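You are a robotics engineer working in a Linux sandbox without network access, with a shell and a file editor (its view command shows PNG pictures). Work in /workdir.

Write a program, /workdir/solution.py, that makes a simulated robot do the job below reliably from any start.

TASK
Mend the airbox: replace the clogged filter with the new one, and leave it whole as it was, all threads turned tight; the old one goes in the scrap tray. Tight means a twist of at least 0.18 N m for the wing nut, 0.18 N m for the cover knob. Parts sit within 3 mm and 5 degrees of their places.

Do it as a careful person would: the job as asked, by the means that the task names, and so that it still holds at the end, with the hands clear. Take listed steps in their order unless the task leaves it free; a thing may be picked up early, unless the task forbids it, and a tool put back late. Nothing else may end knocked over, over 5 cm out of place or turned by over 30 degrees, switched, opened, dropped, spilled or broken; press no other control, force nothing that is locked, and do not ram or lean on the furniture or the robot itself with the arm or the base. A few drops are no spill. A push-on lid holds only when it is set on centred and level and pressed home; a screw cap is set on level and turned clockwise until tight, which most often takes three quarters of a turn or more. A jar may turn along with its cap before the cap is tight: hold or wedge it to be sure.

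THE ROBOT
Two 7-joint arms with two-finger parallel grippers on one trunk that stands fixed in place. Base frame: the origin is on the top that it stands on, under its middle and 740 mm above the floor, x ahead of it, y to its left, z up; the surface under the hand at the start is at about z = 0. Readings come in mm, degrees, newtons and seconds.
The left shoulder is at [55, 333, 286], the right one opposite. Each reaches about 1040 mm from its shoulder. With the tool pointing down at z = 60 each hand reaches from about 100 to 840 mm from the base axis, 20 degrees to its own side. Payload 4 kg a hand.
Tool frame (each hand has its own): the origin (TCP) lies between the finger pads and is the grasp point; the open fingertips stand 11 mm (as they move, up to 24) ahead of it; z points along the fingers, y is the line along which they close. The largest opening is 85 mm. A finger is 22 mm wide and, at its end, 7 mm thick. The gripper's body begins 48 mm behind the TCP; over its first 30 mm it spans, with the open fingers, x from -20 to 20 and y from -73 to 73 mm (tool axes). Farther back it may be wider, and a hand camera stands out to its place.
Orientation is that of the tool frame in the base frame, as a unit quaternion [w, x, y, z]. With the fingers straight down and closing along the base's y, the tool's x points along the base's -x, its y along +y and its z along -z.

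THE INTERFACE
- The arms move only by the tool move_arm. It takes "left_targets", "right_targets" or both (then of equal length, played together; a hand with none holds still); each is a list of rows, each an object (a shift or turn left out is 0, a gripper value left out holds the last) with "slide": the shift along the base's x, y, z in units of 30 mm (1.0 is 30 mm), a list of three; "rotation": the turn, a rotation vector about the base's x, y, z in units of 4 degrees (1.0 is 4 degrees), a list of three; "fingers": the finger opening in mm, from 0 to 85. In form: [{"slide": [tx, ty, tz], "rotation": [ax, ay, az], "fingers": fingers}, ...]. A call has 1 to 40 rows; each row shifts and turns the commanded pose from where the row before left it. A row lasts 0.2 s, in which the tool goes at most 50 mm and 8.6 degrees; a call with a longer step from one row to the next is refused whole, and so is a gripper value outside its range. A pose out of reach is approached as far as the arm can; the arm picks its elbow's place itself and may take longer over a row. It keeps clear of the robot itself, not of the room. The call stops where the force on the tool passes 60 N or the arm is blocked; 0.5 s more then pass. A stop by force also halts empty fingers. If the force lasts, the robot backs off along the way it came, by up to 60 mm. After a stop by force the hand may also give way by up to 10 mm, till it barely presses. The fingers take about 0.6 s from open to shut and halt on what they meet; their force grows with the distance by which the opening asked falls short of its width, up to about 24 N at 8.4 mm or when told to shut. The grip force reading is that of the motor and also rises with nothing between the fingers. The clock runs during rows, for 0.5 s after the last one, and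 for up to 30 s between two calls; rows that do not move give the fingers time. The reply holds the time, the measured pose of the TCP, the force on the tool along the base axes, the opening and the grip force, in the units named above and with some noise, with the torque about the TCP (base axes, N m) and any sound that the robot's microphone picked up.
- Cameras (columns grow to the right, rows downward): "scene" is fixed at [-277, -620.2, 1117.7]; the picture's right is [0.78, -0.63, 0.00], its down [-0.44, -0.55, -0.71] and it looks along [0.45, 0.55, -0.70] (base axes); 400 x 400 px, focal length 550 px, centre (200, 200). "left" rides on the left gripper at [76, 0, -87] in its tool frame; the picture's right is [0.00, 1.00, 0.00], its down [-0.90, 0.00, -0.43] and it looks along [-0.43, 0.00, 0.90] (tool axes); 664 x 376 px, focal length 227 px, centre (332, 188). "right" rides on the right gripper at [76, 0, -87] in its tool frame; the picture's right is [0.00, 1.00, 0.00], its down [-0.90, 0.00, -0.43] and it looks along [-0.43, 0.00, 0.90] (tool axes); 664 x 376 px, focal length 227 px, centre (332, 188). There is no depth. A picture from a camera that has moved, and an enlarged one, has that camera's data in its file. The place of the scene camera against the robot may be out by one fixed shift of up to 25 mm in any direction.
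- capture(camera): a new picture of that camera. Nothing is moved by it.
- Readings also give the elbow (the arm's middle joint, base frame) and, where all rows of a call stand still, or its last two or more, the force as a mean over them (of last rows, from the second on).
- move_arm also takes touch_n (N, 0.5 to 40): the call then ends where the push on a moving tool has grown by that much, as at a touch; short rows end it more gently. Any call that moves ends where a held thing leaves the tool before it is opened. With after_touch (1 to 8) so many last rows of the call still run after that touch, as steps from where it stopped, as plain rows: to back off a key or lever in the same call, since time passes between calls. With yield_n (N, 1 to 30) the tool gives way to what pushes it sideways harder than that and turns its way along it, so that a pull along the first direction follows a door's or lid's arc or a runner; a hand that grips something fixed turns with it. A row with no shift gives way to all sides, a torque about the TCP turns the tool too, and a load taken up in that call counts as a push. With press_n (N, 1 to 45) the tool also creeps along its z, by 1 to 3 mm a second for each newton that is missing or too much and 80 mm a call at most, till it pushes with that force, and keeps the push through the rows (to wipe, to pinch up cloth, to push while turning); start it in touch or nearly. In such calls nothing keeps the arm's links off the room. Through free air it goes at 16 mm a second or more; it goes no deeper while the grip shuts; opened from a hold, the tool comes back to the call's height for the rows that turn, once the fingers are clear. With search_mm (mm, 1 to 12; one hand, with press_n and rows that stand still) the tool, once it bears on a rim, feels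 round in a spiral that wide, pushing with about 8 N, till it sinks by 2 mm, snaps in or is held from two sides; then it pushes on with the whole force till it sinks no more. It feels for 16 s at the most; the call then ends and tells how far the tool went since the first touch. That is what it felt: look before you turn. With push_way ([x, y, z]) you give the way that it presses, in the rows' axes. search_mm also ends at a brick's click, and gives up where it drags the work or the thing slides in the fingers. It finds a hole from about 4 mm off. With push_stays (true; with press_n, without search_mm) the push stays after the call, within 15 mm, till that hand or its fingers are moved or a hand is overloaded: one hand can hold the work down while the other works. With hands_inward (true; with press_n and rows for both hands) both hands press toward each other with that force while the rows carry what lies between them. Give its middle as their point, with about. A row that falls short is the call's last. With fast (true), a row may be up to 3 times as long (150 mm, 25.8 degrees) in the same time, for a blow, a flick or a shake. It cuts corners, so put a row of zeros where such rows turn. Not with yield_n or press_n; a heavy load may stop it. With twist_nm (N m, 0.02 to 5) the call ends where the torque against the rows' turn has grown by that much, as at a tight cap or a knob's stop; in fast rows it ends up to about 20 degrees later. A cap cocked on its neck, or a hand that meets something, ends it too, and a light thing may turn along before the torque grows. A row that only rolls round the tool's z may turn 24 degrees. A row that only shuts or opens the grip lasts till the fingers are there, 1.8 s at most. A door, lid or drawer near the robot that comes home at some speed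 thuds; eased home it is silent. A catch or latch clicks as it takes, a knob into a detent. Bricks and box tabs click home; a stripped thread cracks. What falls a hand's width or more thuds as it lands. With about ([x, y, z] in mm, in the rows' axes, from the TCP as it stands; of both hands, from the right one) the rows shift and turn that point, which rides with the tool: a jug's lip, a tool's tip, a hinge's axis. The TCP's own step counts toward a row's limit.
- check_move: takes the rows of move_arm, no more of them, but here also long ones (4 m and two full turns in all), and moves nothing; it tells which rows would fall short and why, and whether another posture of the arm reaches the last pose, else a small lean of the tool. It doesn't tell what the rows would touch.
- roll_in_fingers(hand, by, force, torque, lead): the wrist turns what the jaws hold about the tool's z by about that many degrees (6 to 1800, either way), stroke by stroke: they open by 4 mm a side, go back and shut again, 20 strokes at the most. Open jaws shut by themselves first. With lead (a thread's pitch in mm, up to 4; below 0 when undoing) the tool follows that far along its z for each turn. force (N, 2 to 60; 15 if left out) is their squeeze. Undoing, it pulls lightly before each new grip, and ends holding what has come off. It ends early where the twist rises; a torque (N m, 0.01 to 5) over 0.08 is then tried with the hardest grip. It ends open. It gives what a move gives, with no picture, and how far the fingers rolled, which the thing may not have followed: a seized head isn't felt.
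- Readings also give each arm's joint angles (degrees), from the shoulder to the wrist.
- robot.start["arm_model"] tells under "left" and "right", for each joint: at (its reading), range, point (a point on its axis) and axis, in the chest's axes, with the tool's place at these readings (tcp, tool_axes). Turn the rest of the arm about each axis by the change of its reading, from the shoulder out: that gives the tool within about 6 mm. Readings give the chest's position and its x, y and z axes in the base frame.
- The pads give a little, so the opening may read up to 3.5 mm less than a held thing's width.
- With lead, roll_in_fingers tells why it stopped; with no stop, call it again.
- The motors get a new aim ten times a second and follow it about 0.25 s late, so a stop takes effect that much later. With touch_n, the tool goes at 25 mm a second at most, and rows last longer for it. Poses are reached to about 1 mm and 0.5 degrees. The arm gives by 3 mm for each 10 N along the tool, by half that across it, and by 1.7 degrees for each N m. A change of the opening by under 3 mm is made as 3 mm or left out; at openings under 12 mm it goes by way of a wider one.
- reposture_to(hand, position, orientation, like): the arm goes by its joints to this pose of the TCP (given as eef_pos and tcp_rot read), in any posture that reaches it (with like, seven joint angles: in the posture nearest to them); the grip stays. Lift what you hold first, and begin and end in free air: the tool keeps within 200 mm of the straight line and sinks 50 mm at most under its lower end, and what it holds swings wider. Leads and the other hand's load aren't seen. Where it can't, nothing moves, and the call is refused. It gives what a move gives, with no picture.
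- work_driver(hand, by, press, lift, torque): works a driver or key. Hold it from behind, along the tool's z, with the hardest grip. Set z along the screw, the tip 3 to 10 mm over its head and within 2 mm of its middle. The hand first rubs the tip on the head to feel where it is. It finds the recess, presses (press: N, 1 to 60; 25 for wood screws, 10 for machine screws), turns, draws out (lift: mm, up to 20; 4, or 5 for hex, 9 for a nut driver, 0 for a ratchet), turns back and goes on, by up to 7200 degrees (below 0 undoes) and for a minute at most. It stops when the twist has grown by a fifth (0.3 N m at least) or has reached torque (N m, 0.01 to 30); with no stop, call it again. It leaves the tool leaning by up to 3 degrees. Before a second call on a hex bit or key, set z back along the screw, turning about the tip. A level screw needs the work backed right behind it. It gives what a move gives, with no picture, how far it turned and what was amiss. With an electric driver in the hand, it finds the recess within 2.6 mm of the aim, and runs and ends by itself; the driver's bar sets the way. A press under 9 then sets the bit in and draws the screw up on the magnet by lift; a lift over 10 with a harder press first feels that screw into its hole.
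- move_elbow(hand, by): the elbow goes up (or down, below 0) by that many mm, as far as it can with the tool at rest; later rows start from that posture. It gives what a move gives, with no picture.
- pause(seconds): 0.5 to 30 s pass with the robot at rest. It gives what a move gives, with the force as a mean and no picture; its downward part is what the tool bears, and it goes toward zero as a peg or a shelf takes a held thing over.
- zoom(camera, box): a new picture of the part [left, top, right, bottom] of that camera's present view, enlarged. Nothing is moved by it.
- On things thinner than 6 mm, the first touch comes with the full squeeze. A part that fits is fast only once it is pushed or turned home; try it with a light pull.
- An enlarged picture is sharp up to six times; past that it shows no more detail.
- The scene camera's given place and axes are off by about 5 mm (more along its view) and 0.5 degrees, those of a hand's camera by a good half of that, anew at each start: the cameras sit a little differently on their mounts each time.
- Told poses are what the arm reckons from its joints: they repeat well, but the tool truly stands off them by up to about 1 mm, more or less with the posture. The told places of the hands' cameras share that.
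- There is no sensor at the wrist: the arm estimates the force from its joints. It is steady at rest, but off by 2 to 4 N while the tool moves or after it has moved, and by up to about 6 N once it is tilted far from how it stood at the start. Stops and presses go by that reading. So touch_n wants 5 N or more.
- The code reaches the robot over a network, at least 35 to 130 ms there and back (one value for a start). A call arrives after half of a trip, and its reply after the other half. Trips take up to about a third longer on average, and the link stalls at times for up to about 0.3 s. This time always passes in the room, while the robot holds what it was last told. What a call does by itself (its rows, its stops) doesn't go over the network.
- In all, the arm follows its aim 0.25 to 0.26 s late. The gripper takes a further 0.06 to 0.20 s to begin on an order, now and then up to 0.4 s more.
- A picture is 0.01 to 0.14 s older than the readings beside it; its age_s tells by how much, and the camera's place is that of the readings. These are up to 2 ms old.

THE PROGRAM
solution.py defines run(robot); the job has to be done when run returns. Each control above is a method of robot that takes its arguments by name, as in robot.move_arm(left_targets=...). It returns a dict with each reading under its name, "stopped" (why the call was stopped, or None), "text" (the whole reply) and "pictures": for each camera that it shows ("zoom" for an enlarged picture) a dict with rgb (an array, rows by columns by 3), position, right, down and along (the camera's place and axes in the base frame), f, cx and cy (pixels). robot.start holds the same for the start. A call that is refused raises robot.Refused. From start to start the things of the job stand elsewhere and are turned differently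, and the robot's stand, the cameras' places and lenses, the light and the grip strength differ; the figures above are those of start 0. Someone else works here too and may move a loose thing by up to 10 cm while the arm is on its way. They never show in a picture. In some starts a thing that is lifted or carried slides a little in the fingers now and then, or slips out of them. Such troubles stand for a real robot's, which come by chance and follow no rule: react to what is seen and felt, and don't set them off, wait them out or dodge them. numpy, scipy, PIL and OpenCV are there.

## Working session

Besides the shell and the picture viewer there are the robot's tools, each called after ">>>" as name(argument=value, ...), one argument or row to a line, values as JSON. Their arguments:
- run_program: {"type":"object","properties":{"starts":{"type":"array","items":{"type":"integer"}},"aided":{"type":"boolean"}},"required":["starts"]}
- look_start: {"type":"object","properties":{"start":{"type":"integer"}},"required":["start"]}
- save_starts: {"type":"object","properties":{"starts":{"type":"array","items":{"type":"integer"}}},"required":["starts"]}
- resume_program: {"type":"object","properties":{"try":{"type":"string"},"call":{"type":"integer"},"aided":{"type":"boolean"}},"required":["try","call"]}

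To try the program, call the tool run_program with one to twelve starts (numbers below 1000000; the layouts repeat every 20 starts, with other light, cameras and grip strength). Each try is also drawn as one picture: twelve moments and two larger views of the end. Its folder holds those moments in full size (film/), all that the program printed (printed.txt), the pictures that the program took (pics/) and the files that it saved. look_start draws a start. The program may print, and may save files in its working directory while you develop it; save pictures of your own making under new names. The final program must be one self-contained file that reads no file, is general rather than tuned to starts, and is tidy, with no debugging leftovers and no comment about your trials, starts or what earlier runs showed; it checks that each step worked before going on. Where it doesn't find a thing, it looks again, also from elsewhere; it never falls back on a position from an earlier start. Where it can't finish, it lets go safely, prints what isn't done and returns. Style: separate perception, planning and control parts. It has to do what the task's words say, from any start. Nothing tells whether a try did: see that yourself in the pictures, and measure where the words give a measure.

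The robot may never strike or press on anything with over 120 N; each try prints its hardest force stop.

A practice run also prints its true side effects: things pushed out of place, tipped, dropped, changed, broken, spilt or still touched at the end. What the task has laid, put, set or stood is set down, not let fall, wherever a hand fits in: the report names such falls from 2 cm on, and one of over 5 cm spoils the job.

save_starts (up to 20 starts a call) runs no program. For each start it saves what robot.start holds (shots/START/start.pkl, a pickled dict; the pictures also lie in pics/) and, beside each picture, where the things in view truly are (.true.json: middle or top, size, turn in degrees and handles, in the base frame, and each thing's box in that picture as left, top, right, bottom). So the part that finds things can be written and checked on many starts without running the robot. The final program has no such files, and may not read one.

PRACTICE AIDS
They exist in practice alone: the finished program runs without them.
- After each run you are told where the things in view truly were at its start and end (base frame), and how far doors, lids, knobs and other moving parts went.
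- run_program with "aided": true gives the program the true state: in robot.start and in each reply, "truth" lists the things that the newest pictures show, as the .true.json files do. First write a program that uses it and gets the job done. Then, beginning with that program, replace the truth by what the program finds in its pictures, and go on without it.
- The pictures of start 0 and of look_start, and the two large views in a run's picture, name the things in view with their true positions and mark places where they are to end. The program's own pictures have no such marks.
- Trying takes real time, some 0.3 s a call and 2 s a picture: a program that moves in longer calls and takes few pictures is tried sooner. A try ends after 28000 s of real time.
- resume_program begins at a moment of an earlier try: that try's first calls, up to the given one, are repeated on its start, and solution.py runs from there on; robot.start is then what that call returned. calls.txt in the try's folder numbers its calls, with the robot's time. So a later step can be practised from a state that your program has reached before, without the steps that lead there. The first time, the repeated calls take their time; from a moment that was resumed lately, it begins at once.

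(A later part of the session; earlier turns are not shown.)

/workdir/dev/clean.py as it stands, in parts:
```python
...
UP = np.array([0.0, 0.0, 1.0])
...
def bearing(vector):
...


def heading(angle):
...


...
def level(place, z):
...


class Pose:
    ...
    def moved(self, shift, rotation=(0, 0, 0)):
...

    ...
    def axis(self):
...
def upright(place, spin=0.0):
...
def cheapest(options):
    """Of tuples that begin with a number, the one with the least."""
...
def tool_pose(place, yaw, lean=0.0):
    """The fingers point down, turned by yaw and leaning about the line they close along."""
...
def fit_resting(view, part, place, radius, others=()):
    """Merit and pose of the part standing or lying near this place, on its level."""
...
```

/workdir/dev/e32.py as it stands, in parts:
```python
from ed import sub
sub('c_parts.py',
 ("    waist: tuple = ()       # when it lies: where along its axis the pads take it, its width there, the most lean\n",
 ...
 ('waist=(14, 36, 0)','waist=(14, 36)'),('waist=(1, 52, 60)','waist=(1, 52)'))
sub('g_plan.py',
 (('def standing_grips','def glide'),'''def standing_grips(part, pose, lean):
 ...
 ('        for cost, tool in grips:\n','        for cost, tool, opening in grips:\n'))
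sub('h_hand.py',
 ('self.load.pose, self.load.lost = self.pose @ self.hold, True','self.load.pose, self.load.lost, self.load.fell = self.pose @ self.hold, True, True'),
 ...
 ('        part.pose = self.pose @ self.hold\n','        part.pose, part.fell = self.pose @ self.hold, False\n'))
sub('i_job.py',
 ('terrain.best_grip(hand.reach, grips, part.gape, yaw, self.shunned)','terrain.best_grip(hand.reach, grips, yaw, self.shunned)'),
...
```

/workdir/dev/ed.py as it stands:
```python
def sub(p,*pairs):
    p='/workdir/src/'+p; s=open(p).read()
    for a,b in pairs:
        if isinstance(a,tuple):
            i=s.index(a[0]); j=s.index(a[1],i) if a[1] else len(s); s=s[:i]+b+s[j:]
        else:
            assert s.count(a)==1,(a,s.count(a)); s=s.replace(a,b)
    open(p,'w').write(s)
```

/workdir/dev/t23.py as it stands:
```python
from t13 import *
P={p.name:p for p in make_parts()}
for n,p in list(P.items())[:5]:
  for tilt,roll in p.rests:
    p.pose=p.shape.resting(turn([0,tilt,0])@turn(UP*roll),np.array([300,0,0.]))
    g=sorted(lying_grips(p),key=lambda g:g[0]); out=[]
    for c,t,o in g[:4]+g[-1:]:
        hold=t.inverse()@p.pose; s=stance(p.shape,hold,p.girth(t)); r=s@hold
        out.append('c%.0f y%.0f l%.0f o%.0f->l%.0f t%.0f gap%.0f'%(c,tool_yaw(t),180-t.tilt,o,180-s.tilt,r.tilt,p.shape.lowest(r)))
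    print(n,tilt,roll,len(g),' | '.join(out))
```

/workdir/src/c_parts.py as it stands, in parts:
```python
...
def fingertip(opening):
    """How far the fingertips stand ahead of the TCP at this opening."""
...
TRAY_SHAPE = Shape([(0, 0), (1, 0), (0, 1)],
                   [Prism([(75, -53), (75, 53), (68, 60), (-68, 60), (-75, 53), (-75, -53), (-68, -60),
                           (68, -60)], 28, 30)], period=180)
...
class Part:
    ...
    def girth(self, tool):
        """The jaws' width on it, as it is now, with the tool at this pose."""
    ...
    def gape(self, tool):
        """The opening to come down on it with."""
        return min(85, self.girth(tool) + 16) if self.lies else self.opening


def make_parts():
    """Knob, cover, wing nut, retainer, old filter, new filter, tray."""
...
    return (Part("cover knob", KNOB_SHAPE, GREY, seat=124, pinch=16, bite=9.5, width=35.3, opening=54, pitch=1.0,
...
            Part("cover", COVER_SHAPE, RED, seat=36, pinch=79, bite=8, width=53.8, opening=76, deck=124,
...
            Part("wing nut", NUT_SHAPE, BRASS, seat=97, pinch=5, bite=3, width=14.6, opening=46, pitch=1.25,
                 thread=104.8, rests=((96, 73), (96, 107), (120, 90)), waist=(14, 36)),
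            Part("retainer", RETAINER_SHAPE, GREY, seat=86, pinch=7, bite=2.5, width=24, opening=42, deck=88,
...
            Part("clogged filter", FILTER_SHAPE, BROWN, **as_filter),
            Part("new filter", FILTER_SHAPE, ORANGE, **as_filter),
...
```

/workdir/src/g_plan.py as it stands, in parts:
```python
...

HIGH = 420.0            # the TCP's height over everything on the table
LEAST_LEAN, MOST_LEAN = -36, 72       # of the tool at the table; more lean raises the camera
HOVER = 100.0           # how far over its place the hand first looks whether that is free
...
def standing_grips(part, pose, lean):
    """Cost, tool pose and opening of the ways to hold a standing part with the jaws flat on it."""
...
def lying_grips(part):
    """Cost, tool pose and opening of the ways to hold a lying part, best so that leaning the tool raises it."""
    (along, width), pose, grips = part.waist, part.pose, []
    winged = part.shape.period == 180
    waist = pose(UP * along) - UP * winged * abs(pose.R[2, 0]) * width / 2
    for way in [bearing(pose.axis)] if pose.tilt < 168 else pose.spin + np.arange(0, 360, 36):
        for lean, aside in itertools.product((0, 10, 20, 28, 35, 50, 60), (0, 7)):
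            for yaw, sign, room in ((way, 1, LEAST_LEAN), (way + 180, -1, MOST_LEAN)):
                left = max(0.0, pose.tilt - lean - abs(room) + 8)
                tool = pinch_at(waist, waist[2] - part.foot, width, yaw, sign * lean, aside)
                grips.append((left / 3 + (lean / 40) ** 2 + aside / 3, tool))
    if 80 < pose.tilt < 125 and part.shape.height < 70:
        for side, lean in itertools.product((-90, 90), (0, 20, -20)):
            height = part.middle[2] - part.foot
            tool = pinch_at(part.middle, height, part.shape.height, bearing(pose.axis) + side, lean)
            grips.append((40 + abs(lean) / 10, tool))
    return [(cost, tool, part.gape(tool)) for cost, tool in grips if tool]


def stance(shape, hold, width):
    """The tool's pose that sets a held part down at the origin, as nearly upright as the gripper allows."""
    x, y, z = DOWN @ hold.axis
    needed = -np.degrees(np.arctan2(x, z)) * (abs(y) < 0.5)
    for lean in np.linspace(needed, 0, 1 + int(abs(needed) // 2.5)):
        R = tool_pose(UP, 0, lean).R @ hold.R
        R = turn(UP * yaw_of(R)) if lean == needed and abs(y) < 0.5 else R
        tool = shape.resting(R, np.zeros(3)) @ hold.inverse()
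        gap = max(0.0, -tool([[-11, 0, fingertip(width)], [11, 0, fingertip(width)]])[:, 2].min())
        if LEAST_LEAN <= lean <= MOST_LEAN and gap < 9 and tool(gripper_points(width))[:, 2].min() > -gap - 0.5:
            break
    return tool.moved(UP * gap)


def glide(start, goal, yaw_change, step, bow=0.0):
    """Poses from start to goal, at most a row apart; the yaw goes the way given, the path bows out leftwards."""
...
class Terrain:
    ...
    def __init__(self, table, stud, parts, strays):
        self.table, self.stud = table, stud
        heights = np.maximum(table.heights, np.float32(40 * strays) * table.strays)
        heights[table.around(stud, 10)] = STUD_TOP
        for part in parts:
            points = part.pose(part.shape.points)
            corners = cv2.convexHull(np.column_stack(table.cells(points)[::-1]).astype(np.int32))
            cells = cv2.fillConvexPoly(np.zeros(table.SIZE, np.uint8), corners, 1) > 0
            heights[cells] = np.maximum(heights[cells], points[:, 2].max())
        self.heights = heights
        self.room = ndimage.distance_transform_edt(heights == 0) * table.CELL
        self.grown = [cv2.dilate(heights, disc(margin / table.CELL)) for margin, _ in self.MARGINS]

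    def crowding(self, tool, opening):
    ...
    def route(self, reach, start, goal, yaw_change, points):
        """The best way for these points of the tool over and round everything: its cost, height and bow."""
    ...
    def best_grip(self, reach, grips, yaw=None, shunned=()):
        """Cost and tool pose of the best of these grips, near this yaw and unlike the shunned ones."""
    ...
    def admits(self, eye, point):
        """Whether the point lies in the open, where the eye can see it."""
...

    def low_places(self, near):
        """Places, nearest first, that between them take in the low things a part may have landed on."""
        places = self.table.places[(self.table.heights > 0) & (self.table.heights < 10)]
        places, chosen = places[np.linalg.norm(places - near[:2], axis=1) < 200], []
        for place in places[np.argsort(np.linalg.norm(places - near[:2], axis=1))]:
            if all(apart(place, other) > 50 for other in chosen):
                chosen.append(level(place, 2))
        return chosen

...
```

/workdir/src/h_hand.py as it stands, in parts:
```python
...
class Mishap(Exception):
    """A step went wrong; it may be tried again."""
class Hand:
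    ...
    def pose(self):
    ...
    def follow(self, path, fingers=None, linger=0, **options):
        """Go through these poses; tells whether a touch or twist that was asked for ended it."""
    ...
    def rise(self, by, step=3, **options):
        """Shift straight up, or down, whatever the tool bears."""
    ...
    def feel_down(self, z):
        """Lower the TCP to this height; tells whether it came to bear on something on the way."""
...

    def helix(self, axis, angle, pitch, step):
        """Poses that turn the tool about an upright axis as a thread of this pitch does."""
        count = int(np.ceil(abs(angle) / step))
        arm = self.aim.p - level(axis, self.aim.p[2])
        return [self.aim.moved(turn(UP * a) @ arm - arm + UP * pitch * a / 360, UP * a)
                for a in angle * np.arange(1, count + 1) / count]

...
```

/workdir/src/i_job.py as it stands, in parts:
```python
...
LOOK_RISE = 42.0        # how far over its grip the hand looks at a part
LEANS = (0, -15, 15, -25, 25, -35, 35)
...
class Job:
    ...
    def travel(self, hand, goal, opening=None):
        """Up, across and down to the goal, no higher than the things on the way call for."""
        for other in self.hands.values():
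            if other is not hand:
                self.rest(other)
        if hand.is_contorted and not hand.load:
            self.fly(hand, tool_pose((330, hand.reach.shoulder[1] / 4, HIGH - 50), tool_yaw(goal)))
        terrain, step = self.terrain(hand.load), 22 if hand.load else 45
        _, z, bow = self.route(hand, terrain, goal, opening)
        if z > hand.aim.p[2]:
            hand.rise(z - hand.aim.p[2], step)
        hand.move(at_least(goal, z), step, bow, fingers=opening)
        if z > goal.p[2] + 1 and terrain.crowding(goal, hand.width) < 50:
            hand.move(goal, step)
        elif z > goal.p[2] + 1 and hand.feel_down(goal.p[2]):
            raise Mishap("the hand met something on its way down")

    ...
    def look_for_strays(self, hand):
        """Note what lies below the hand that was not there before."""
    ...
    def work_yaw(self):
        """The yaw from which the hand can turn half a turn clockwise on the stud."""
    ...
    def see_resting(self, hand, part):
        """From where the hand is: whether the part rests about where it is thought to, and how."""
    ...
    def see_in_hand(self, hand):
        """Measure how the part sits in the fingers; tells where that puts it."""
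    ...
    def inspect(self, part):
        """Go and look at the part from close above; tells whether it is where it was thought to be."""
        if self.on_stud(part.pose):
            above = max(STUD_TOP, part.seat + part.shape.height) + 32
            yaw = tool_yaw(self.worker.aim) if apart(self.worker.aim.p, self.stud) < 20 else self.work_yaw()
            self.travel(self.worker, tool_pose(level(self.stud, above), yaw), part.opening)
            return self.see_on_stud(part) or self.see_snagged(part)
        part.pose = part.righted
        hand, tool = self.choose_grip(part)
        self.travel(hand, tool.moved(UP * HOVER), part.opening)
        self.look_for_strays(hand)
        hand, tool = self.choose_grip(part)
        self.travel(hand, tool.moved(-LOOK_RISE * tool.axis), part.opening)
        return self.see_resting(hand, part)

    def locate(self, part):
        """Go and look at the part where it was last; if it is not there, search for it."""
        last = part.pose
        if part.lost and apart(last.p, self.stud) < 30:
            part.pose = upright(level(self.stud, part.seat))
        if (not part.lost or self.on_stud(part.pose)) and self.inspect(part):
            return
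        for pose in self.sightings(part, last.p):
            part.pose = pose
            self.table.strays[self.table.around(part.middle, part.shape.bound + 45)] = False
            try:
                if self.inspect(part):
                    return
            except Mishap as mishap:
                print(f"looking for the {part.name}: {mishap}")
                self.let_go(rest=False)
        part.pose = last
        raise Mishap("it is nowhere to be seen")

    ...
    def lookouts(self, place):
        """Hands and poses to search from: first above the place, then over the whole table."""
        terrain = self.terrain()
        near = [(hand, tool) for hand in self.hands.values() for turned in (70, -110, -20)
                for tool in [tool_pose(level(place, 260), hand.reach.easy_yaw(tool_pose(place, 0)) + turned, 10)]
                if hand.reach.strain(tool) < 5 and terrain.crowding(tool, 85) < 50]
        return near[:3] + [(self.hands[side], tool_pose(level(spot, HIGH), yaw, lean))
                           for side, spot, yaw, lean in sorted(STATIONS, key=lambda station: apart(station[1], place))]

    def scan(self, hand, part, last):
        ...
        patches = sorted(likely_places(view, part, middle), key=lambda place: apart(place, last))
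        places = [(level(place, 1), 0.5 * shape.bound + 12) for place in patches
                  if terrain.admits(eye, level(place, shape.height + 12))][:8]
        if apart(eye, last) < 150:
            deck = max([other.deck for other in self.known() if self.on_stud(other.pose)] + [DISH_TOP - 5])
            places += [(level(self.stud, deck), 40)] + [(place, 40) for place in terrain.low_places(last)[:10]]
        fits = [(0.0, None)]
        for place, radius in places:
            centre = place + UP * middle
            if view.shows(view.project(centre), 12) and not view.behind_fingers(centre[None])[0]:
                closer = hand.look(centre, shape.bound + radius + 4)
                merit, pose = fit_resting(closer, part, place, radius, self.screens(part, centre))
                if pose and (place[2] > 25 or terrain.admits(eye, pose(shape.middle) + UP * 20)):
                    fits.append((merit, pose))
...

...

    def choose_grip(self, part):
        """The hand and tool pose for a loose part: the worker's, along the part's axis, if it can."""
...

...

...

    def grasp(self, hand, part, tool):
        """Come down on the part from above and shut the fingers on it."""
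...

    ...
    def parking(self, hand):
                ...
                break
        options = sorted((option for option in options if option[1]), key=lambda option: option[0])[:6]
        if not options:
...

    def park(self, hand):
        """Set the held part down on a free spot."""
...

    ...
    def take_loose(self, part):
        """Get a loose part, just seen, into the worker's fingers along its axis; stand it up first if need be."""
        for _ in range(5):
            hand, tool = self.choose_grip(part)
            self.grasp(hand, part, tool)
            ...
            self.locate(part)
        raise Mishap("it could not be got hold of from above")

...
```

```bash
cd /workdir/dev; cat > e33.py <<'E'
from ed import sub
sub('c_parts.py',
 ('rests=((96, 73), (96, 107), (120, 90))','rests=((96, 73), (96, 107), (118, 90), (180, 0))'),
 ('''        return min(85, self.girth(tool) + 16) if self.lies else self.opening
''','''        return self.girth(tool) + (self.opening - self.width if self.width > 50 else 14) if self.lies else self.opening
'''))
sub('c_parts.py',
 ('''        return self.girth(tool) + (self.opening - self.width if self.width > 50 else 14) if self.lies else self.opening
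''','''        return min(85, 1.3 * self.girth(tool) + 6) if self.lies else self.opening
'''))
sub('g_plan.py',
 ('''    for way in [bearing(pose.axis)] if pose.tilt < 168 else pose.spin + np.arange(0, 360, 36):
''','''    flats = bearing(pose.R[:, int(winged)]) + np.arange(0, 360, part.shape.period or 30)
    for way in [bearing(pose.axis)] if pose.tilt < 168 else flats:
'''),
 ('def stance(','''def pressing_grips(part):
    """Cost, tool pose and opening of the ways to put the shut fingertips on top of a part."""
    points = part.pose(part.shape.points)
    top = points[points[:, 2] > points[:, 2].max() - 3].mean(0)
    top = level(top, points[:, 2].max())
    tools = [(lean, tool_pose(top, yaw, lean)) for yaw in range(0, 360, 15) for lean in (0, 15, -15)]
    return [(abs(lean) / 5, tool.moved(-fingertip(0) * tool.axis), 0) for lean, tool in tools]


def stance('''),
 ('''            cells = cv2.fillConvexPoly(np.zeros(table.SIZE, np.uint8), corners, 1) > 0
''','''            stroke = 1 if part.shape is TRAY_SHAPE else cv2.FILLED
            cells = cv2.drawContours(np.zeros(table.SIZE, np.uint8), [corners], 0, 1, stroke) > 0
'''),
 ('    def low_places(','''    def way_out(self, part):
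        """The shift that slides a hemmed-in part furthest into the open."""
        room = ndimage.distance_transform_edt(self.heights < part.foot + 3) * self.table.CELL
        shifts = np.array([70 * heading(angle) for angle in range(0, 360, 10)])
        paths = part.middle + shifts[:, None] * np.linspace(0.1, 1, 10)[:, None]
        return shifts[np.sqrt(room[self.table.cells(paths)]).mean(1).argmax()]

    def low_places('''),
 ("HIGH = 420.0 ","BLOCKED = 50            # a cost that tells of the gripper coming too near to something\nHIGH = 420.0 "))
sub('i_job.py',
 ('terrain.crowding(goal, hand.width) < 50','terrain.crowding(goal, hand.width) < BLOCKED'),
 ('terrain.crowding(tool, 85) < 50','terrain.crowding(tool, 85) < BLOCKED'),
 (('        hand, tool = self.choose_grip(part)\n        self.travel(hand, tool.moved(UP * HOVER)','    def locate('),'''        _, tool, hand = self.choose_grip(part)
        self.travel(hand, tool.moved(UP * HOVER), part.opening)
        self.look_for_strays(hand)
        _, tool, hand = self.choose_grip(part)
        terrain, outlook = self.terrain(part), tool.moved(-LOOK_RISE * tool.axis)
        while terrain.crowding(outlook, part.opening) >= BLOCKED and outlook.p[2] < tool.p[2] + HOVER:
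            outlook = outlook.moved(UP * 10)
        self.travel(hand, outlook, part.opening)
        return self.see_resting(hand, part)

'''),
 ('''        places = [(level(place, 1), 0.5 * shape.bound + 12) for place in patches
                  if terrain.admits(eye, level(place, shape.height + 12))][:8]
''','''        places = [level(place, 1) for place in patches if terrain.admits(eye, level(place, shape.height + 12))][:8]
'''),
 ('places += [(level(self.stud, deck), 40)] + [(place, 40) for place in terrain.low_places(last)[:10]]','places += [level(self.stud, deck)] + terrain.low_places(last)[:10]'),
 ('for place, radius in places:','for place in places:'),
 ('shape.bound + radius + 4)','shape.bound + 44)'),('fit_resting(closer, part, place, radius,','fit_resting(closer, part, place, 40,'),
 (('    def choose_grip(','    def grasp('),'''    def handiest(self, part, grips):
        """Cost, tool pose and hand of the best of these grips for either hand."""
        terrain, options = self.terrain(part), []
        for hand in self.hands.values():
            cost, tool = terrain.best_grip(hand.reach, grips, shunned=self.shunned)
            options.append((cost + 3 * (hand is not self.worker), tool, hand))
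        return cheapest(options)

    def choose_grip(self, part):
        """Cost, tool pose and hand for a loose part: the worker's, along the part's axis, if it can."""
        hand, grips = self.worker, lying_grips(part) if part.lies else standing_grips(part, part.pose, 0)
        cost, tool = self.terrain(part).best_grip(hand.reach, grips, self.work_yaw(), self.shunned)
        if cost >= BLOCKED:
            if not part.lies:
                grips = [grip for lean in LEANS for grip in standing_grips(part, part.pose, lean)]
            cost, tool, hand = self.handiest(part, grips)
        if tool is None:
            raise Mishap("it is out of reach")
        self.chosen = tool
        return cost, tool, hand

    def drag_out(self, part):
        """Put a fingertip on a hemmed-in part and slide it into the open; tells whether there was room to."""
        cost, tool, hand = self.handiest(part, pressing_grips(part))
        if cost >= BLOCKED:
            return False
        self.chosen, shift = tool, self.terrain(part).way_out(part)
        self.travel(hand, tool.moved(UP * 20), 0)
        if hand.feel_down(tool.p[2] - 8) and hand.pose.p[2] > tool.p[2] + 5:
            raise Mishap("the fingers met something on their way down")
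        part.lost = True
        hand.wipe(shift)
        hand.rise(LOOK_RISE, step=15)
        part.pose, part.lost = part.pose.moved(shift), False
        return True

'''),
 (('''        options = sorted((option for option in options if option[1])''','    def park('),'''        shortlist = []
        for cost, tool in sorted((option for option in options if option[1]), key=lambda option: option[0])[:20]:
            regrips = standing_grips(part, upright(level((tool @ hand.hold).p, 0), (tool @ hand.hold).spin), 0)
            shortlist.append((cost + terrain.best_grip(self.worker.reach, regrips)[0], tool))
        if not shortlist:
            raise Mishap("there is no free spot for it")
        shortlist.sort(key=lambda option: option[0])
        return cheapest((30 * cost + self.route(hand, terrain, tool)[0], tool) for cost, tool in shortlist[:6])[1]

'''),
 (('''        for _ in range(5):
            hand, tool = self.choose_grip(part)''','        raise Mishap("it could not be got hold'),'''        for _ in range(6):
            cost, tool, hand = self.choose_grip(part)
            if cost < BLOCKED or not self.drag_out(part):
                self.grasp(hand, part, tool)
                hand.rise(12, step=4)
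                if hand is self.worker and hand.hold.axis[2] < -0.995 and not part.lies:
                    return
                self.see_in_hand(hand)
                self.park(hand)
            self.locate(part)
'''))
sub('h_hand.py',
 ('    def helix(','''    def wipe(self, shift):
        """Slide the tool by this shift while it presses down lightly."""
        self.follow(glide(self.aim, self.aim.moved(shift), 0, 3), press_n=8, push_way=[0, 0, -1])
        self.aim = self.pose

    def helix('''))
E
python3 e33.py && ./build.sh dev zz_drops.txt && python3 t23.py | grep "nut\|cover 90" | cut -c1-200
```

```text
1816 /workdir/dev/clean.py
cover 90 0 27 c0 y-180 l28 o76->l62 t0 gap-0 | c1 y-180 l35 o76->l55 t0 gap-0 | c2 y-180 l50 o76->l40 t0 gap-0 | c2 y-180 l20 o76->l70 t0 gap-0 | c23 y0 l0 o76->l36 t54 gap0
wing nut 96 73 12 c10 y-180 l10 o53->l68 t18 gap2 | c11 y-180 l0 o53->l68 t28 gap0 | c13 y-180 l0 o53->l68 t28 gap0 | c22 y0 l10 o53->l35 t51 gap0 | c42 y90 l20 o31->l0 t96 gap0
wing nut 96 107 12 c10 y-180 l10 o53->l68 t18 gap2 | c11 y-180 l0 o53->l68 t28 gap0 | c13 y-180 l0 o53->l68 t28 gap0 | c22 y0 l10 o53->l35 t51 gap0 | c42 y90 l20 o31->l0 t96 gap0
wing nut 118 90 21 c9 y-180 l35 o53->l68 t15 gap2 | c11 y-180 l28 o53->l68 t22 gap1 | c14 y-180 l20 o53->l68 t30 gap1 | c15 y-180 l10 o53->l70 t38 gap0 | c42 y90 l20 o31->l0 t116 gap0
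wing nut 180 0 36 c30 y-90 l35 o53->l67 t78 gap7 | c30 y90 l35 o53->l67 t78 gap7 | c32 y-90 l28 o53->l68 t84 gap8 | c32 y90 l28 o53->l68 t84 gap8 | c53 y-90 l0 o53->l68 t112 gap7
```

```bash
cd /workdir; wc -l src/* solution.py; cat dev/build.sh; ls dev | head -100
```

```text
   123 src/a_head.py
   108 src/b_shape.py
   112 src/c_parts.py
    96 src/d_view.py
    84 src/e_fit.py
   233 src/f_find.py
   234 src/g_plan.py
   175 src/h_hand.py
   651 src/i_job.py
    64 src/z_dev.py
    20 src/zz_chaos.txt
    28 src/zz_drops.txt
  1908 solution.py
  3836 total
#!/bin/sh
# build.sh [dev]  -> solution.py
cd /workdir/src; cat [a-y]_*.py > /workdir/dev/clean.py
if [ "$1" = dev ]; then cat /workdir/dev/clean.py z_dev.py $2 > ../solution.py; else cp /workdir/dev/clean.py ../solution.py; fi
cd /tmp && python3 -c "exec(compile(open('/workdir/solution.py').read(),'s','exec'))" && wc -l /workdir/dev/clean.py
banked_019.py
base.py
build.sh
clean.py
dims.py
dims4.pkl
dr.sh
e1.py
e10.py
e11.py
e12.py
e2.py
e3.py
e30.py
e31.py
e32.py
e33.py
e4.py
e5.py
e6.py
e7.py
e8.py
e9.py
ed.py
hand_all0.png
hand_all1.png
lg.sh
m.py
mk.sh
mont.py
scene_all.png
slips.py
solution.py
t1.py
t10.py
t11.py
t12.py
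t13.py
t14.py
t15.py
t16.py
t17.py
t2.py
t20.py
t21.py
t22.py
t23.py
t24.py
t25.py
t3.py
t4.py
t5.py
t6.py
t7.py
t8.py
t9.py
tab.py
tw.sh
v.png
v2.png
vt.py
```

```bash
cd /workdir; cat src/a_head.py src/b_shape.py src/c_parts.py src/d_view.py
```

```text
"""Mend the airbox: swap the clogged filter for the new one and screw it all together again.

The file has five parts: geometry, the parts' models, perception, planning, control, and
last the job itself.  Lengths are in mm, angles in degrees, places in the base frame.
"""
import itertools
from dataclasses import dataclass

import cv2
import numpy as np
from scipy import ndimage
from scipy.spatial.transform import Rotation


# ======================================================================================
# Geometry
# ======================================================================================

UP = np.array([0.0, 0.0, 1.0])


def turn(vector):
    """Rotation matrix of a rotation vector."""
    return Rotation.from_rotvec(np.asarray(vector, float), degrees=True).as_matrix()


def turn_vector(matrix):
    return Rotation.from_matrix(matrix).as_rotvec(degrees=True)


def yaw_of(matrix):
    """The part of a rotation that is about the vertical."""
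    _, _, z, w = Rotation.from_matrix(matrix).as_quat()
    return wrap(2 * np.degrees(np.arctan2(z, w)))


def wrap(angle, period=360.0):
    return (angle + period / 2) % period - period / 2


def bearing(vector):
    return np.degrees(np.arctan2(vector[1], vector[0]))


def heading(angle):
    return np.array([np.cos(np.radians(angle)), np.sin(np.radians(angle)), 0.0])


def unit(vectors):
    return vectors / (np.linalg.norm(vectors, axis=-1, keepdims=True) + 1e-12)


def apart(a, b):
    """Distance of two places, seen from above."""
    return float(np.hypot(a[0] - b[0], a[1] - b[1]))


def level(place, z):
    return np.array([place[0], place[1], z], float)


class Pose:
    """A rigid frame; calling it carries points from the frame to its parent."""

    def __init__(self, p=(0, 0, 0), R=None):
        self.p = np.array(p, float)
        self.R = np.eye(3) if R is None else R

    def __call__(self, points):
        return np.asarray(points, float) @ self.R.T + self.p

    def __matmul__(self, other):
        return Pose(self(other.p), self.R @ other.R)

    def inverse(self):
        return Pose(-self.p @ self.R, self.R.T)

    def moved(self, shift, rotation=(0, 0, 0)):
        return Pose(self.p + shift, turn(rotation) @ self.R)

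    def angle_to(self, other):
        return np.linalg.norm(turn_vector(other.R @ self.R.T))

    @property
    def axis(self):
        return self.R[:, 2]

    @property
    def tilt(self):
        return np.degrees(np.arccos(np.clip(self.R[2, 2], -1, 1)))

    @property
    def spin(self):
        return yaw_of(self.R)


def upright(place, spin=0.0):
    return Pose(place, turn(UP * spin))


def cheapest(options):
    """Of tuples that begin with a number, the one with the least."""
    return min(options, key=lambda option: option[0])


def likeliest(options):
    return max(options, key=lambda option: option[0])


def disc(radius):
    return cv2.getStructuringElement(cv2.MORPH_ELLIPSE, (2 * int(radius) + 1,) * 2)


DOWN = np.diag([-1.0, 1.0, -1.0])


def tool_pose(place, yaw, lean=0.0):
    """The fingers point down, turned by yaw and leaning about the line they close along."""
    return Pose(place, turn(UP * yaw) @ turn([0, lean, 0]) @ DOWN)


def tool_yaw(tool):
    return yaw_of(tool.R @ DOWN)


# ======================================================================================
# Models of the parts
# ======================================================================================

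class Outline2D:
    """A polygon that tells quickly which points lie well inside it."""

    CELL = 0.1

    def __init__(self, corners):
        self.corners = np.array(corners, float)
        self.origin = self.corners.min(0) - 1
        cells = np.round((self.corners - self.origin) / self.CELL).astype(np.int32)
        mask = cv2.fillPoly(np.zeros(cells.max(0)[::-1] + 10, np.uint8), [cells], 1)
        self.mask = cv2.erode(mask, np.ones((7, 7), np.uint8)) > 0

    def holds(self, a, b):
        rows, columns = self.mask.shape
        i = np.clip(((b - self.origin[1]) / self.CELL + 0.5).astype(int), 0, rows - 1)
        j = np.clip(((a - self.origin[0]) / self.CELL + 0.5).astype(int), 0, columns - 1)
        return self.mask[i, j]

    def sides(self):
        return zip(self.corners, np.roll(self.corners, -1, 0))


def sample_line(start, end, spacing):
    """Rows of point and direction along a straight edge."""
    start, end = np.asarray(start, float), np.asarray(end, float)
    count = max(1, round(np.linalg.norm(end - start) / spacing))
    points = start + np.outer((np.arange(count) + 0.5) / count, end - start)
    return np.hstack([points, np.tile(unit(end - start), (count, 1))])


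class Prism:
    """A polygon drawn out between two levels; `order` puts its three axes on x, y, z."""

    def __init__(self, corners, low, high, order=(0, 1, 2)):
        self.outline, self.low, self.high, self.order = Outline2D(corners), low, high, list(order)

    def holds(self, points):
        a, b, c = (points[..., k] for k in np.argsort(self.order))
        return self.outline.holds(a, b) & (c > self.low + 0.3) & (c < self.high - 0.3)

    def edges(self, spacing):
        lines = []
        for a, b in self.outline.sides():
            lines += [([*a, c], [*b, c]) for c in (self.low, self.high)]
            lines.append(([*a, self.low], [*a, self.high]))
        return np.vstack([sample_line(np.take(a, self.order), np.take(b, self.order), spacing)
                          for a, b in lines])


class Shape:
    """A turned body, given by its anticlockwise (radius, height) section, plus prisms."""

    def __init__(self, section, prisms=(), period=None):
        self.section, self.prisms, self.period = Outline2D(section), prisms, period
        outlines = [self.section] + [prism.outline for prism in prisms]
        self.spacing = 0.5 + max(outline.corners[:, 0].max() for outline in outlines) / 20
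        edges = [prism.edges(self.spacing) for prism in prisms]
        for radius, z in self.section.corners[self.section.corners[:, 0] > 0]:
            angle = np.linspace(0, 2 * np.pi, max(24, int(6.3 * radius / self.spacing)), False)
            c, s, o = np.cos(angle), np.sin(angle), 0 * angle
            edges.append(np.column_stack([radius * c, radius * s, z + o, -s, c, o]))
        self.edges = np.vstack(edges)
        self.points = self.edges[:, :3]
        self.radius = np.hypot(*self.points[:, :2].T).max()
        self.height = self.points[:, 2].max()
        self.middle = UP * (self.height + self.points[:, 2].min()) / 2
        self.bound = np.linalg.norm(self.points - self.middle, axis=1).max()
        lattice = np.mgrid[-1:1:25j, -1:1:25j, 0:1:25j].reshape(3, -1).T * self.points.max(0)
        self.bulk = lattice[self.holds(lattice)]

    def holds(self, points):
        inside = self.section.holds(np.hypot(points[..., 0], points[..., 1]), points[..., 2])
        for prism in self.prisms:
            inside |= prism.holds(points)
        return inside

    def lowest(self, pose):
        return pose(self.points)[:, 2].min()

    def resting(self, R, place):
        """The pose, turned by R, that rests on the level of this place with its middle over it."""
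        return Pose(place - level(R @ self.middle, self.lowest(Pose(R=R))), R)

    def hides(self, points, eye):
        """Which points this body hides from the eye (all in its own frame)."""
        rays = unit(eye - points)
        nearest = np.einsum("ij,ij->i", self.middle - points, rays)
        steps = np.maximum(nearest[:, None] + np.arange(-self.bound, self.bound, 0.7), 0)
        return self.holds(points[:, None] + steps[..., None] * rays[:, None]).any(1)

    def contour(self, eye):
        """Rows of point and direction on the edges and side lines that the eye sees."""
        rows = [self.edges]
        for (r0, z0), (r1, z1) in self.section.sides():
            if z1 - z0 < 2 or r0 <= 0:
                continue
            cosine = (r0 + (r1 - r0) * (eye[2] - z0) / (z1 - z0)) / (np.hypot(*eye[:2]) + 1e-9)
            for side in (-1, 1) if abs(cosine) < 1 else ():
                out = heading(bearing(eye) + side * np.degrees(np.arccos(cosine)))
                rows.append(sample_line(r0 * out + z0 * UP, r1 * out + z1 * UP, self.spacing))
        rows = np.vstack(rows)
        return rows[~self.hides(rows[:, :3], eye)]


def star(points, outer, inner):
    return [(outer, inner)[k % 2] * heading(180 * k / points)[:2] for k in range(2 * points)]


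def fingertip(opening):
    """How far the fingertips stand ahead of the TCP at this opening."""
    return float(np.interp(opening, [20, 36, 50, 58, 70, 85], [24.5, 23.3, 21.2, 19.6, 16.4, 11]))


WING = [(6, 2), (10, 2), (18.3, 10.3), (18.6, 17), (15, 19), (10, 18), (6, 10)]
KNOB_SHAPE = Shape([(3, 0), (8.8, 0), (8.8, 12), (0, 12), (0, 10), (3, 10)],
                   [Prism(star(10, 18.55, 15.85), 11, 22.9)], period=36)
COVER_SHAPE = Shape([(39, 0), (41, 0), (41, 56), (27, 66), (27, 86), (25, 88), (3.7, 88),
                     (3.7, 86), (25, 85), (25, 65), (39, 55)])
NUT_SHAPE = Shape([(4.3, 0), (8, 0), (7.05, 9), (4.3, 9)],
                  [Prism([(side * x, z) for x, z in WING], -1.6, 1.6, (0, 2, 1)) for side in (1, -1)],
                  period=180)
RETAINER_SHAPE = Shape([(5.2, 0), (26.05, 0), (26.05, 2), (12, 2), (12, 11), (5.2, 11)])
FILTER_SHAPE = Shape([(13.25, 0), (29, 0), (29, 3.5), (28, 3.5), (28, 46.5), (29, 46.5), (29, 49.7),
                      (13.25, 50)])
STUD_SHAPE = Shape([(0, -98), (3, -98), (3, -42), (4.1, -42), (4.1, -28.6), (2.6, -28.6), (2.6, -14.5),
                    (3, -14.5), (3, -0.6), (2.45, 0), (0, 0)])
TRAY_SHAPE = Shape([(0, 0), (1, 0), (0, 1)],
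                   [Prism([(75, -53), (75, 53), (68, 60), (-68, 60), (-75, 53), (-75, -53), (-68, -60),
                           (68, -60)], 28, 30)], period=180)
STUD_TOP = 134.0
TRAY_FLOOR = 4.0
# The airbox from its stud towards the carburettor: from, to, half width and height of plate, pipe and carburettor.
AIRBOX = ((-70, 180, 55, 5), (0, 115, 17, 58), (110, 178, 44, 72))
DISH_RADIUS, DISH_TOP = 48.0, 41.0


@dataclass(eq=False)
class Colour:
    """A colour, measured against the table's grey."""
    redness: tuple          # range of log(red / green)
    yellowness: tuple       # range of log(green / blue)
    light: float = 0.0      # least brightness


RED = Colour((0.35, 9), (-0.2, 0.16))
ORANGE = Colour((0.25, 9), (0.17, 9))
BRASS = Colour((-0.1, 0.24), (0.17, 9))
BROWN = Colour((0.07, 0.26), (0.04, 0.22))
GREY = Colour((-0.15, 0.15), (-0.15, 0.15))
TABLE = Colour((-0.3, 0.3), (-0.3, 0.3), light=0.42)
PALE = Colour((-0.15, 0.15), (-0.15, 0.15), light=1.1)


@dataclass(eq=False)
class Part:
    name: str
    shape: Shape
    colour: Colour
    seat: float = 0.0       # height of its foot in the airbox
    pinch: float = 0.0      # height over its foot at which the pads take it
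    bite: float = 0.0       # how far the fingertips reach past that
    width: float = 0.0      # what the jaws then read
    opening: float = 0.0    # opening to come down on it with
    pitch: float = 0.0      # of its thread, if it has one
    thread: float = 0.0     # height of its foot where the thread begins to take
    deck: float = 0.0       # height of its flat top in the airbox
    rests: tuple = ()       # tilt and roll of the other ways in which it can lie
    waist: tuple = ()       # when it lies: where along its axis the pads take it, and its width there
    pose: Pose = None       # where it was last seen
    lost: bool = False      # whether it has left that place
    fell: bool = False      # whether it came to its place by a fall

    @property
    def middle(self):
        return self.pose(self.shape.middle)

    @property
    def foot(self):
        return self.shape.lowest(self.pose)

    @property
    def lies(self):
        return self.pose.tilt > 35

    @property
    def righted(self):
        """Its pose if it stood upright where it is."""
        return self.shape.resting(turn(UP * self.pose.spin), level(self.middle, self.foot))

    def girth(self, tool):
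        """The jaws' width on it, as it is now, with the tool at this pose."""
        if not self.lies:
            return self.width
        return self.shape.height if abs(tool.R[:, 1] @ self.pose.axis) > 0.5 else self.waist[1]

    def gape(self, tool):
        """The opening to come down on it with."""
        return min(85, 1.3 * self.girth(tool) + 6) if self.lies else self.opening


def make_parts():
    """Knob, cover, wing nut, retainer, old filter, new filter, tray."""
    as_filter = dict(seat=36, pinch=40, bite=9, width=57.8, opening=82, deck=86, rests=((90, 0),), waist=(36, 57))
    return (Part("cover knob", KNOB_SHAPE, GREY, seat=124, pinch=16, bite=9.5, width=35.3, opening=54, pitch=1.0,
                 thread=129.6, rests=((51, 18), (90, 18), (180, 0)), waist=(17, 36)),
            Part("cover", COVER_SHAPE, RED, seat=36, pinch=79, bite=8, width=53.8, opening=76, deck=124,
                 rests=((90, 0), (115, 0)), waist=(79, 54)),
            Part("wing nut", NUT_SHAPE, BRASS, seat=97, pinch=5, bite=3, width=14.6, opening=46, pitch=1.25,
                 thread=104.8, rests=((96, 73), (96, 107), (118, 90), (180, 0)), waist=(14, 36)),
            Part("retainer", RETAINER_SHAPE, GREY, seat=86, pinch=7, bite=2.5, width=24, opening=42, deck=88,
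                 rests=((180, 0), (147, 0)), waist=(1, 52)),
            Part("clogged filter", FILTER_SHAPE, BROWN, **as_filter),
            Part("new filter", FILTER_SHAPE, ORANGE, **as_filter),
            Part("scrap tray", TRAY_SHAPE, TABLE))


# ======================================================================================
# Perception
# ======================================================================================

class View:
    """One picture of a hand camera, with the hand's state and the picture's gradients."""

    def __init__(self, picture, tool, opening, mount, grey):
        axes = np.column_stack([picture[key] for key in ("right", "down", "along")])
        self.told = Pose(picture["position"], Rotation.from_matrix(axes).as_matrix())
        self.camera = self.told @ mount
        self.tool, self.opening, self.grey = tool, opening, grey
        self.f = picture["f"]
        self.centre = np.array([picture["cx"], picture["cy"]]) - 0.5
        self.rgb = cv2.GaussianBlur(np.asarray(picture["rgb"], np.float32), (0, 0), 0.9)
        tone = 16 * np.sqrt(self.rgb + 10)
        self.slopes = [cv2.Sobel(tone, cv2.CV_32F, *order, scale=1 / 8) for order in ((1, 0), (0, 1))]
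        self.steepness = np.sqrt((self.slopes[0] ** 2 + self.slopes[1] ** 2).mean(2))
        self.grain = max(0.25, np.percentile(self.steepness, 35))

    def project(self, points, camera=None):
        local = (camera or self.camera).inverse()(points)
        return self.f * local[..., :2] / np.maximum(local[..., 2:], 1) + self.centre

    def onto(self, pixels, z):
        """Where the rays through these pixels meet the level z."""
        flat = (np.asarray(pixels, float) - self.centre) / self.f
        rays = np.concatenate([flat, np.ones_like(flat[..., :1])], -1) @ self.camera.R.T
        return self.camera.p + rays * (z - self.camera.p[2]) / np.minimum(rays[..., 2:], -1e-3)

    def scale(self, point):
        """Pixels to the millimetre at a point."""
        return self.f / max(20.0, (point - self.camera.p) @ self.camera.axis)

    def shows(self, pixels, margin=3):
        size = np.array(self.rgb.shape[1::-1])
        return ((pixels >= margin) & (pixels < size - 1 - margin)).all(-1)

    def sample(self, image, pixels):
        return cv2.remap(image, pixels.astype(np.float32), None, cv2.INTER_LINEAR,
                         borderMode=cv2.BORDER_CONSTANT)

    def table_pixels(self):
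        """Pixels spread over the table's top in front of the robot."""
        pixels = self.project(np.mgrid[120:460:10, -400:400:10, 0:1].reshape(3, -1).T)
        return np.round(pixels[self.shows(pixels)]).astype(int)

    def coloured(self, colour):
        """Mask of the pixels of this colour."""
        red, green, blue = np.moveaxis(np.log((self.rgb + 4) / (self.grey + 4)), 2, 0)
        mask = np.exp(green) > colour.light
        for value, (low, high) in ((red - green, colour.redness), (green - blue, colour.yellowness)):
            mask &= (low < value) & (value < high)
        return mask

    def behind_fingers(self, points):
        into_tool = self.tool.inverse()
        start, eye = into_tool(points), into_tool(self.camera.p)
        hidden = np.zeros(len(points), bool)
        for side in (-1, 1):
            box = np.array([[-12, side * (self.opening / 2 - 0.5), -60],
                            [12, side * (self.opening / 2 + 20), fingertip(self.opening) + 1]])
            cuts = (box[:, None] - start) / (eye - start + 1e-9)
            hidden |= np.maximum(cuts.min(0).max(1), 0) < cuts.max(0).min(1)
        return hidden

    def contour(self, shape, pose, others=()):
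        """The model's visible edge points (in its frame), their pixels and their normals."""
        rows = shape.contour(pose.inverse()(self.camera.p))
        points = pose(rows[:, :3])
        pixels = self.project(points)
        along = self.project(points + 0.1 * rows[:, 3:] @ pose.R.T) - pixels
        keep = self.shows(pixels) & ~self.behind_fingers(points)
        keep &= np.linalg.norm(along, axis=1) > 0.025 * self.scale(pose.p)
        for other, place in others:
            into = place.inverse()
            keep &= ~other.hides(into(points), into(self.camera.p))
        return rows[keep, :3], pixels[keep], unit(along[keep, ::-1] * [1, -1])

    def edges_near(self, pixels, normals, reach):
        """For each point the offset of the likeliest edge along its normal, and its merit."""
        offsets = np.arange(-np.ceil(reach) - 1, np.ceil(reach) + 2)
        spots = pixels[:, None] + offsets[:, None] * normals[:, None]
        gx, gy = (self.sample(slope, spots) for slope in self.slopes)
        nx, ny = normals[:, 0, None, None], normals[:, 1, None, None]
        across = np.sqrt(((gx * nx + gy * ny) ** 2).mean(2))
        along = np.sqrt(((gx * ny - gy * nx) ** 2).mean(2))
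        before, here, after = across[:, :-2], across[:, 1:-1], across[:, 2:]
        clear = np.maximum(here - 1.8 * along[:, 1:-1] - 1.5 * self.grain, 0)
        merit = clear / (clear + 2 * self.grain) * (here >= before) * (here > after)
        best = (merit * np.exp(-(offsets[1:-1] / reach) ** 2)).argmax(1)
        pick = np.arange(len(best)), best
        fraction = (after - before)[pick] / (2 * (2 * here - before - after)[pick].clip(1e-6))
        return offsets[1:-1][best] + fraction.clip(-0.5, 0.5), merit[pick]
```

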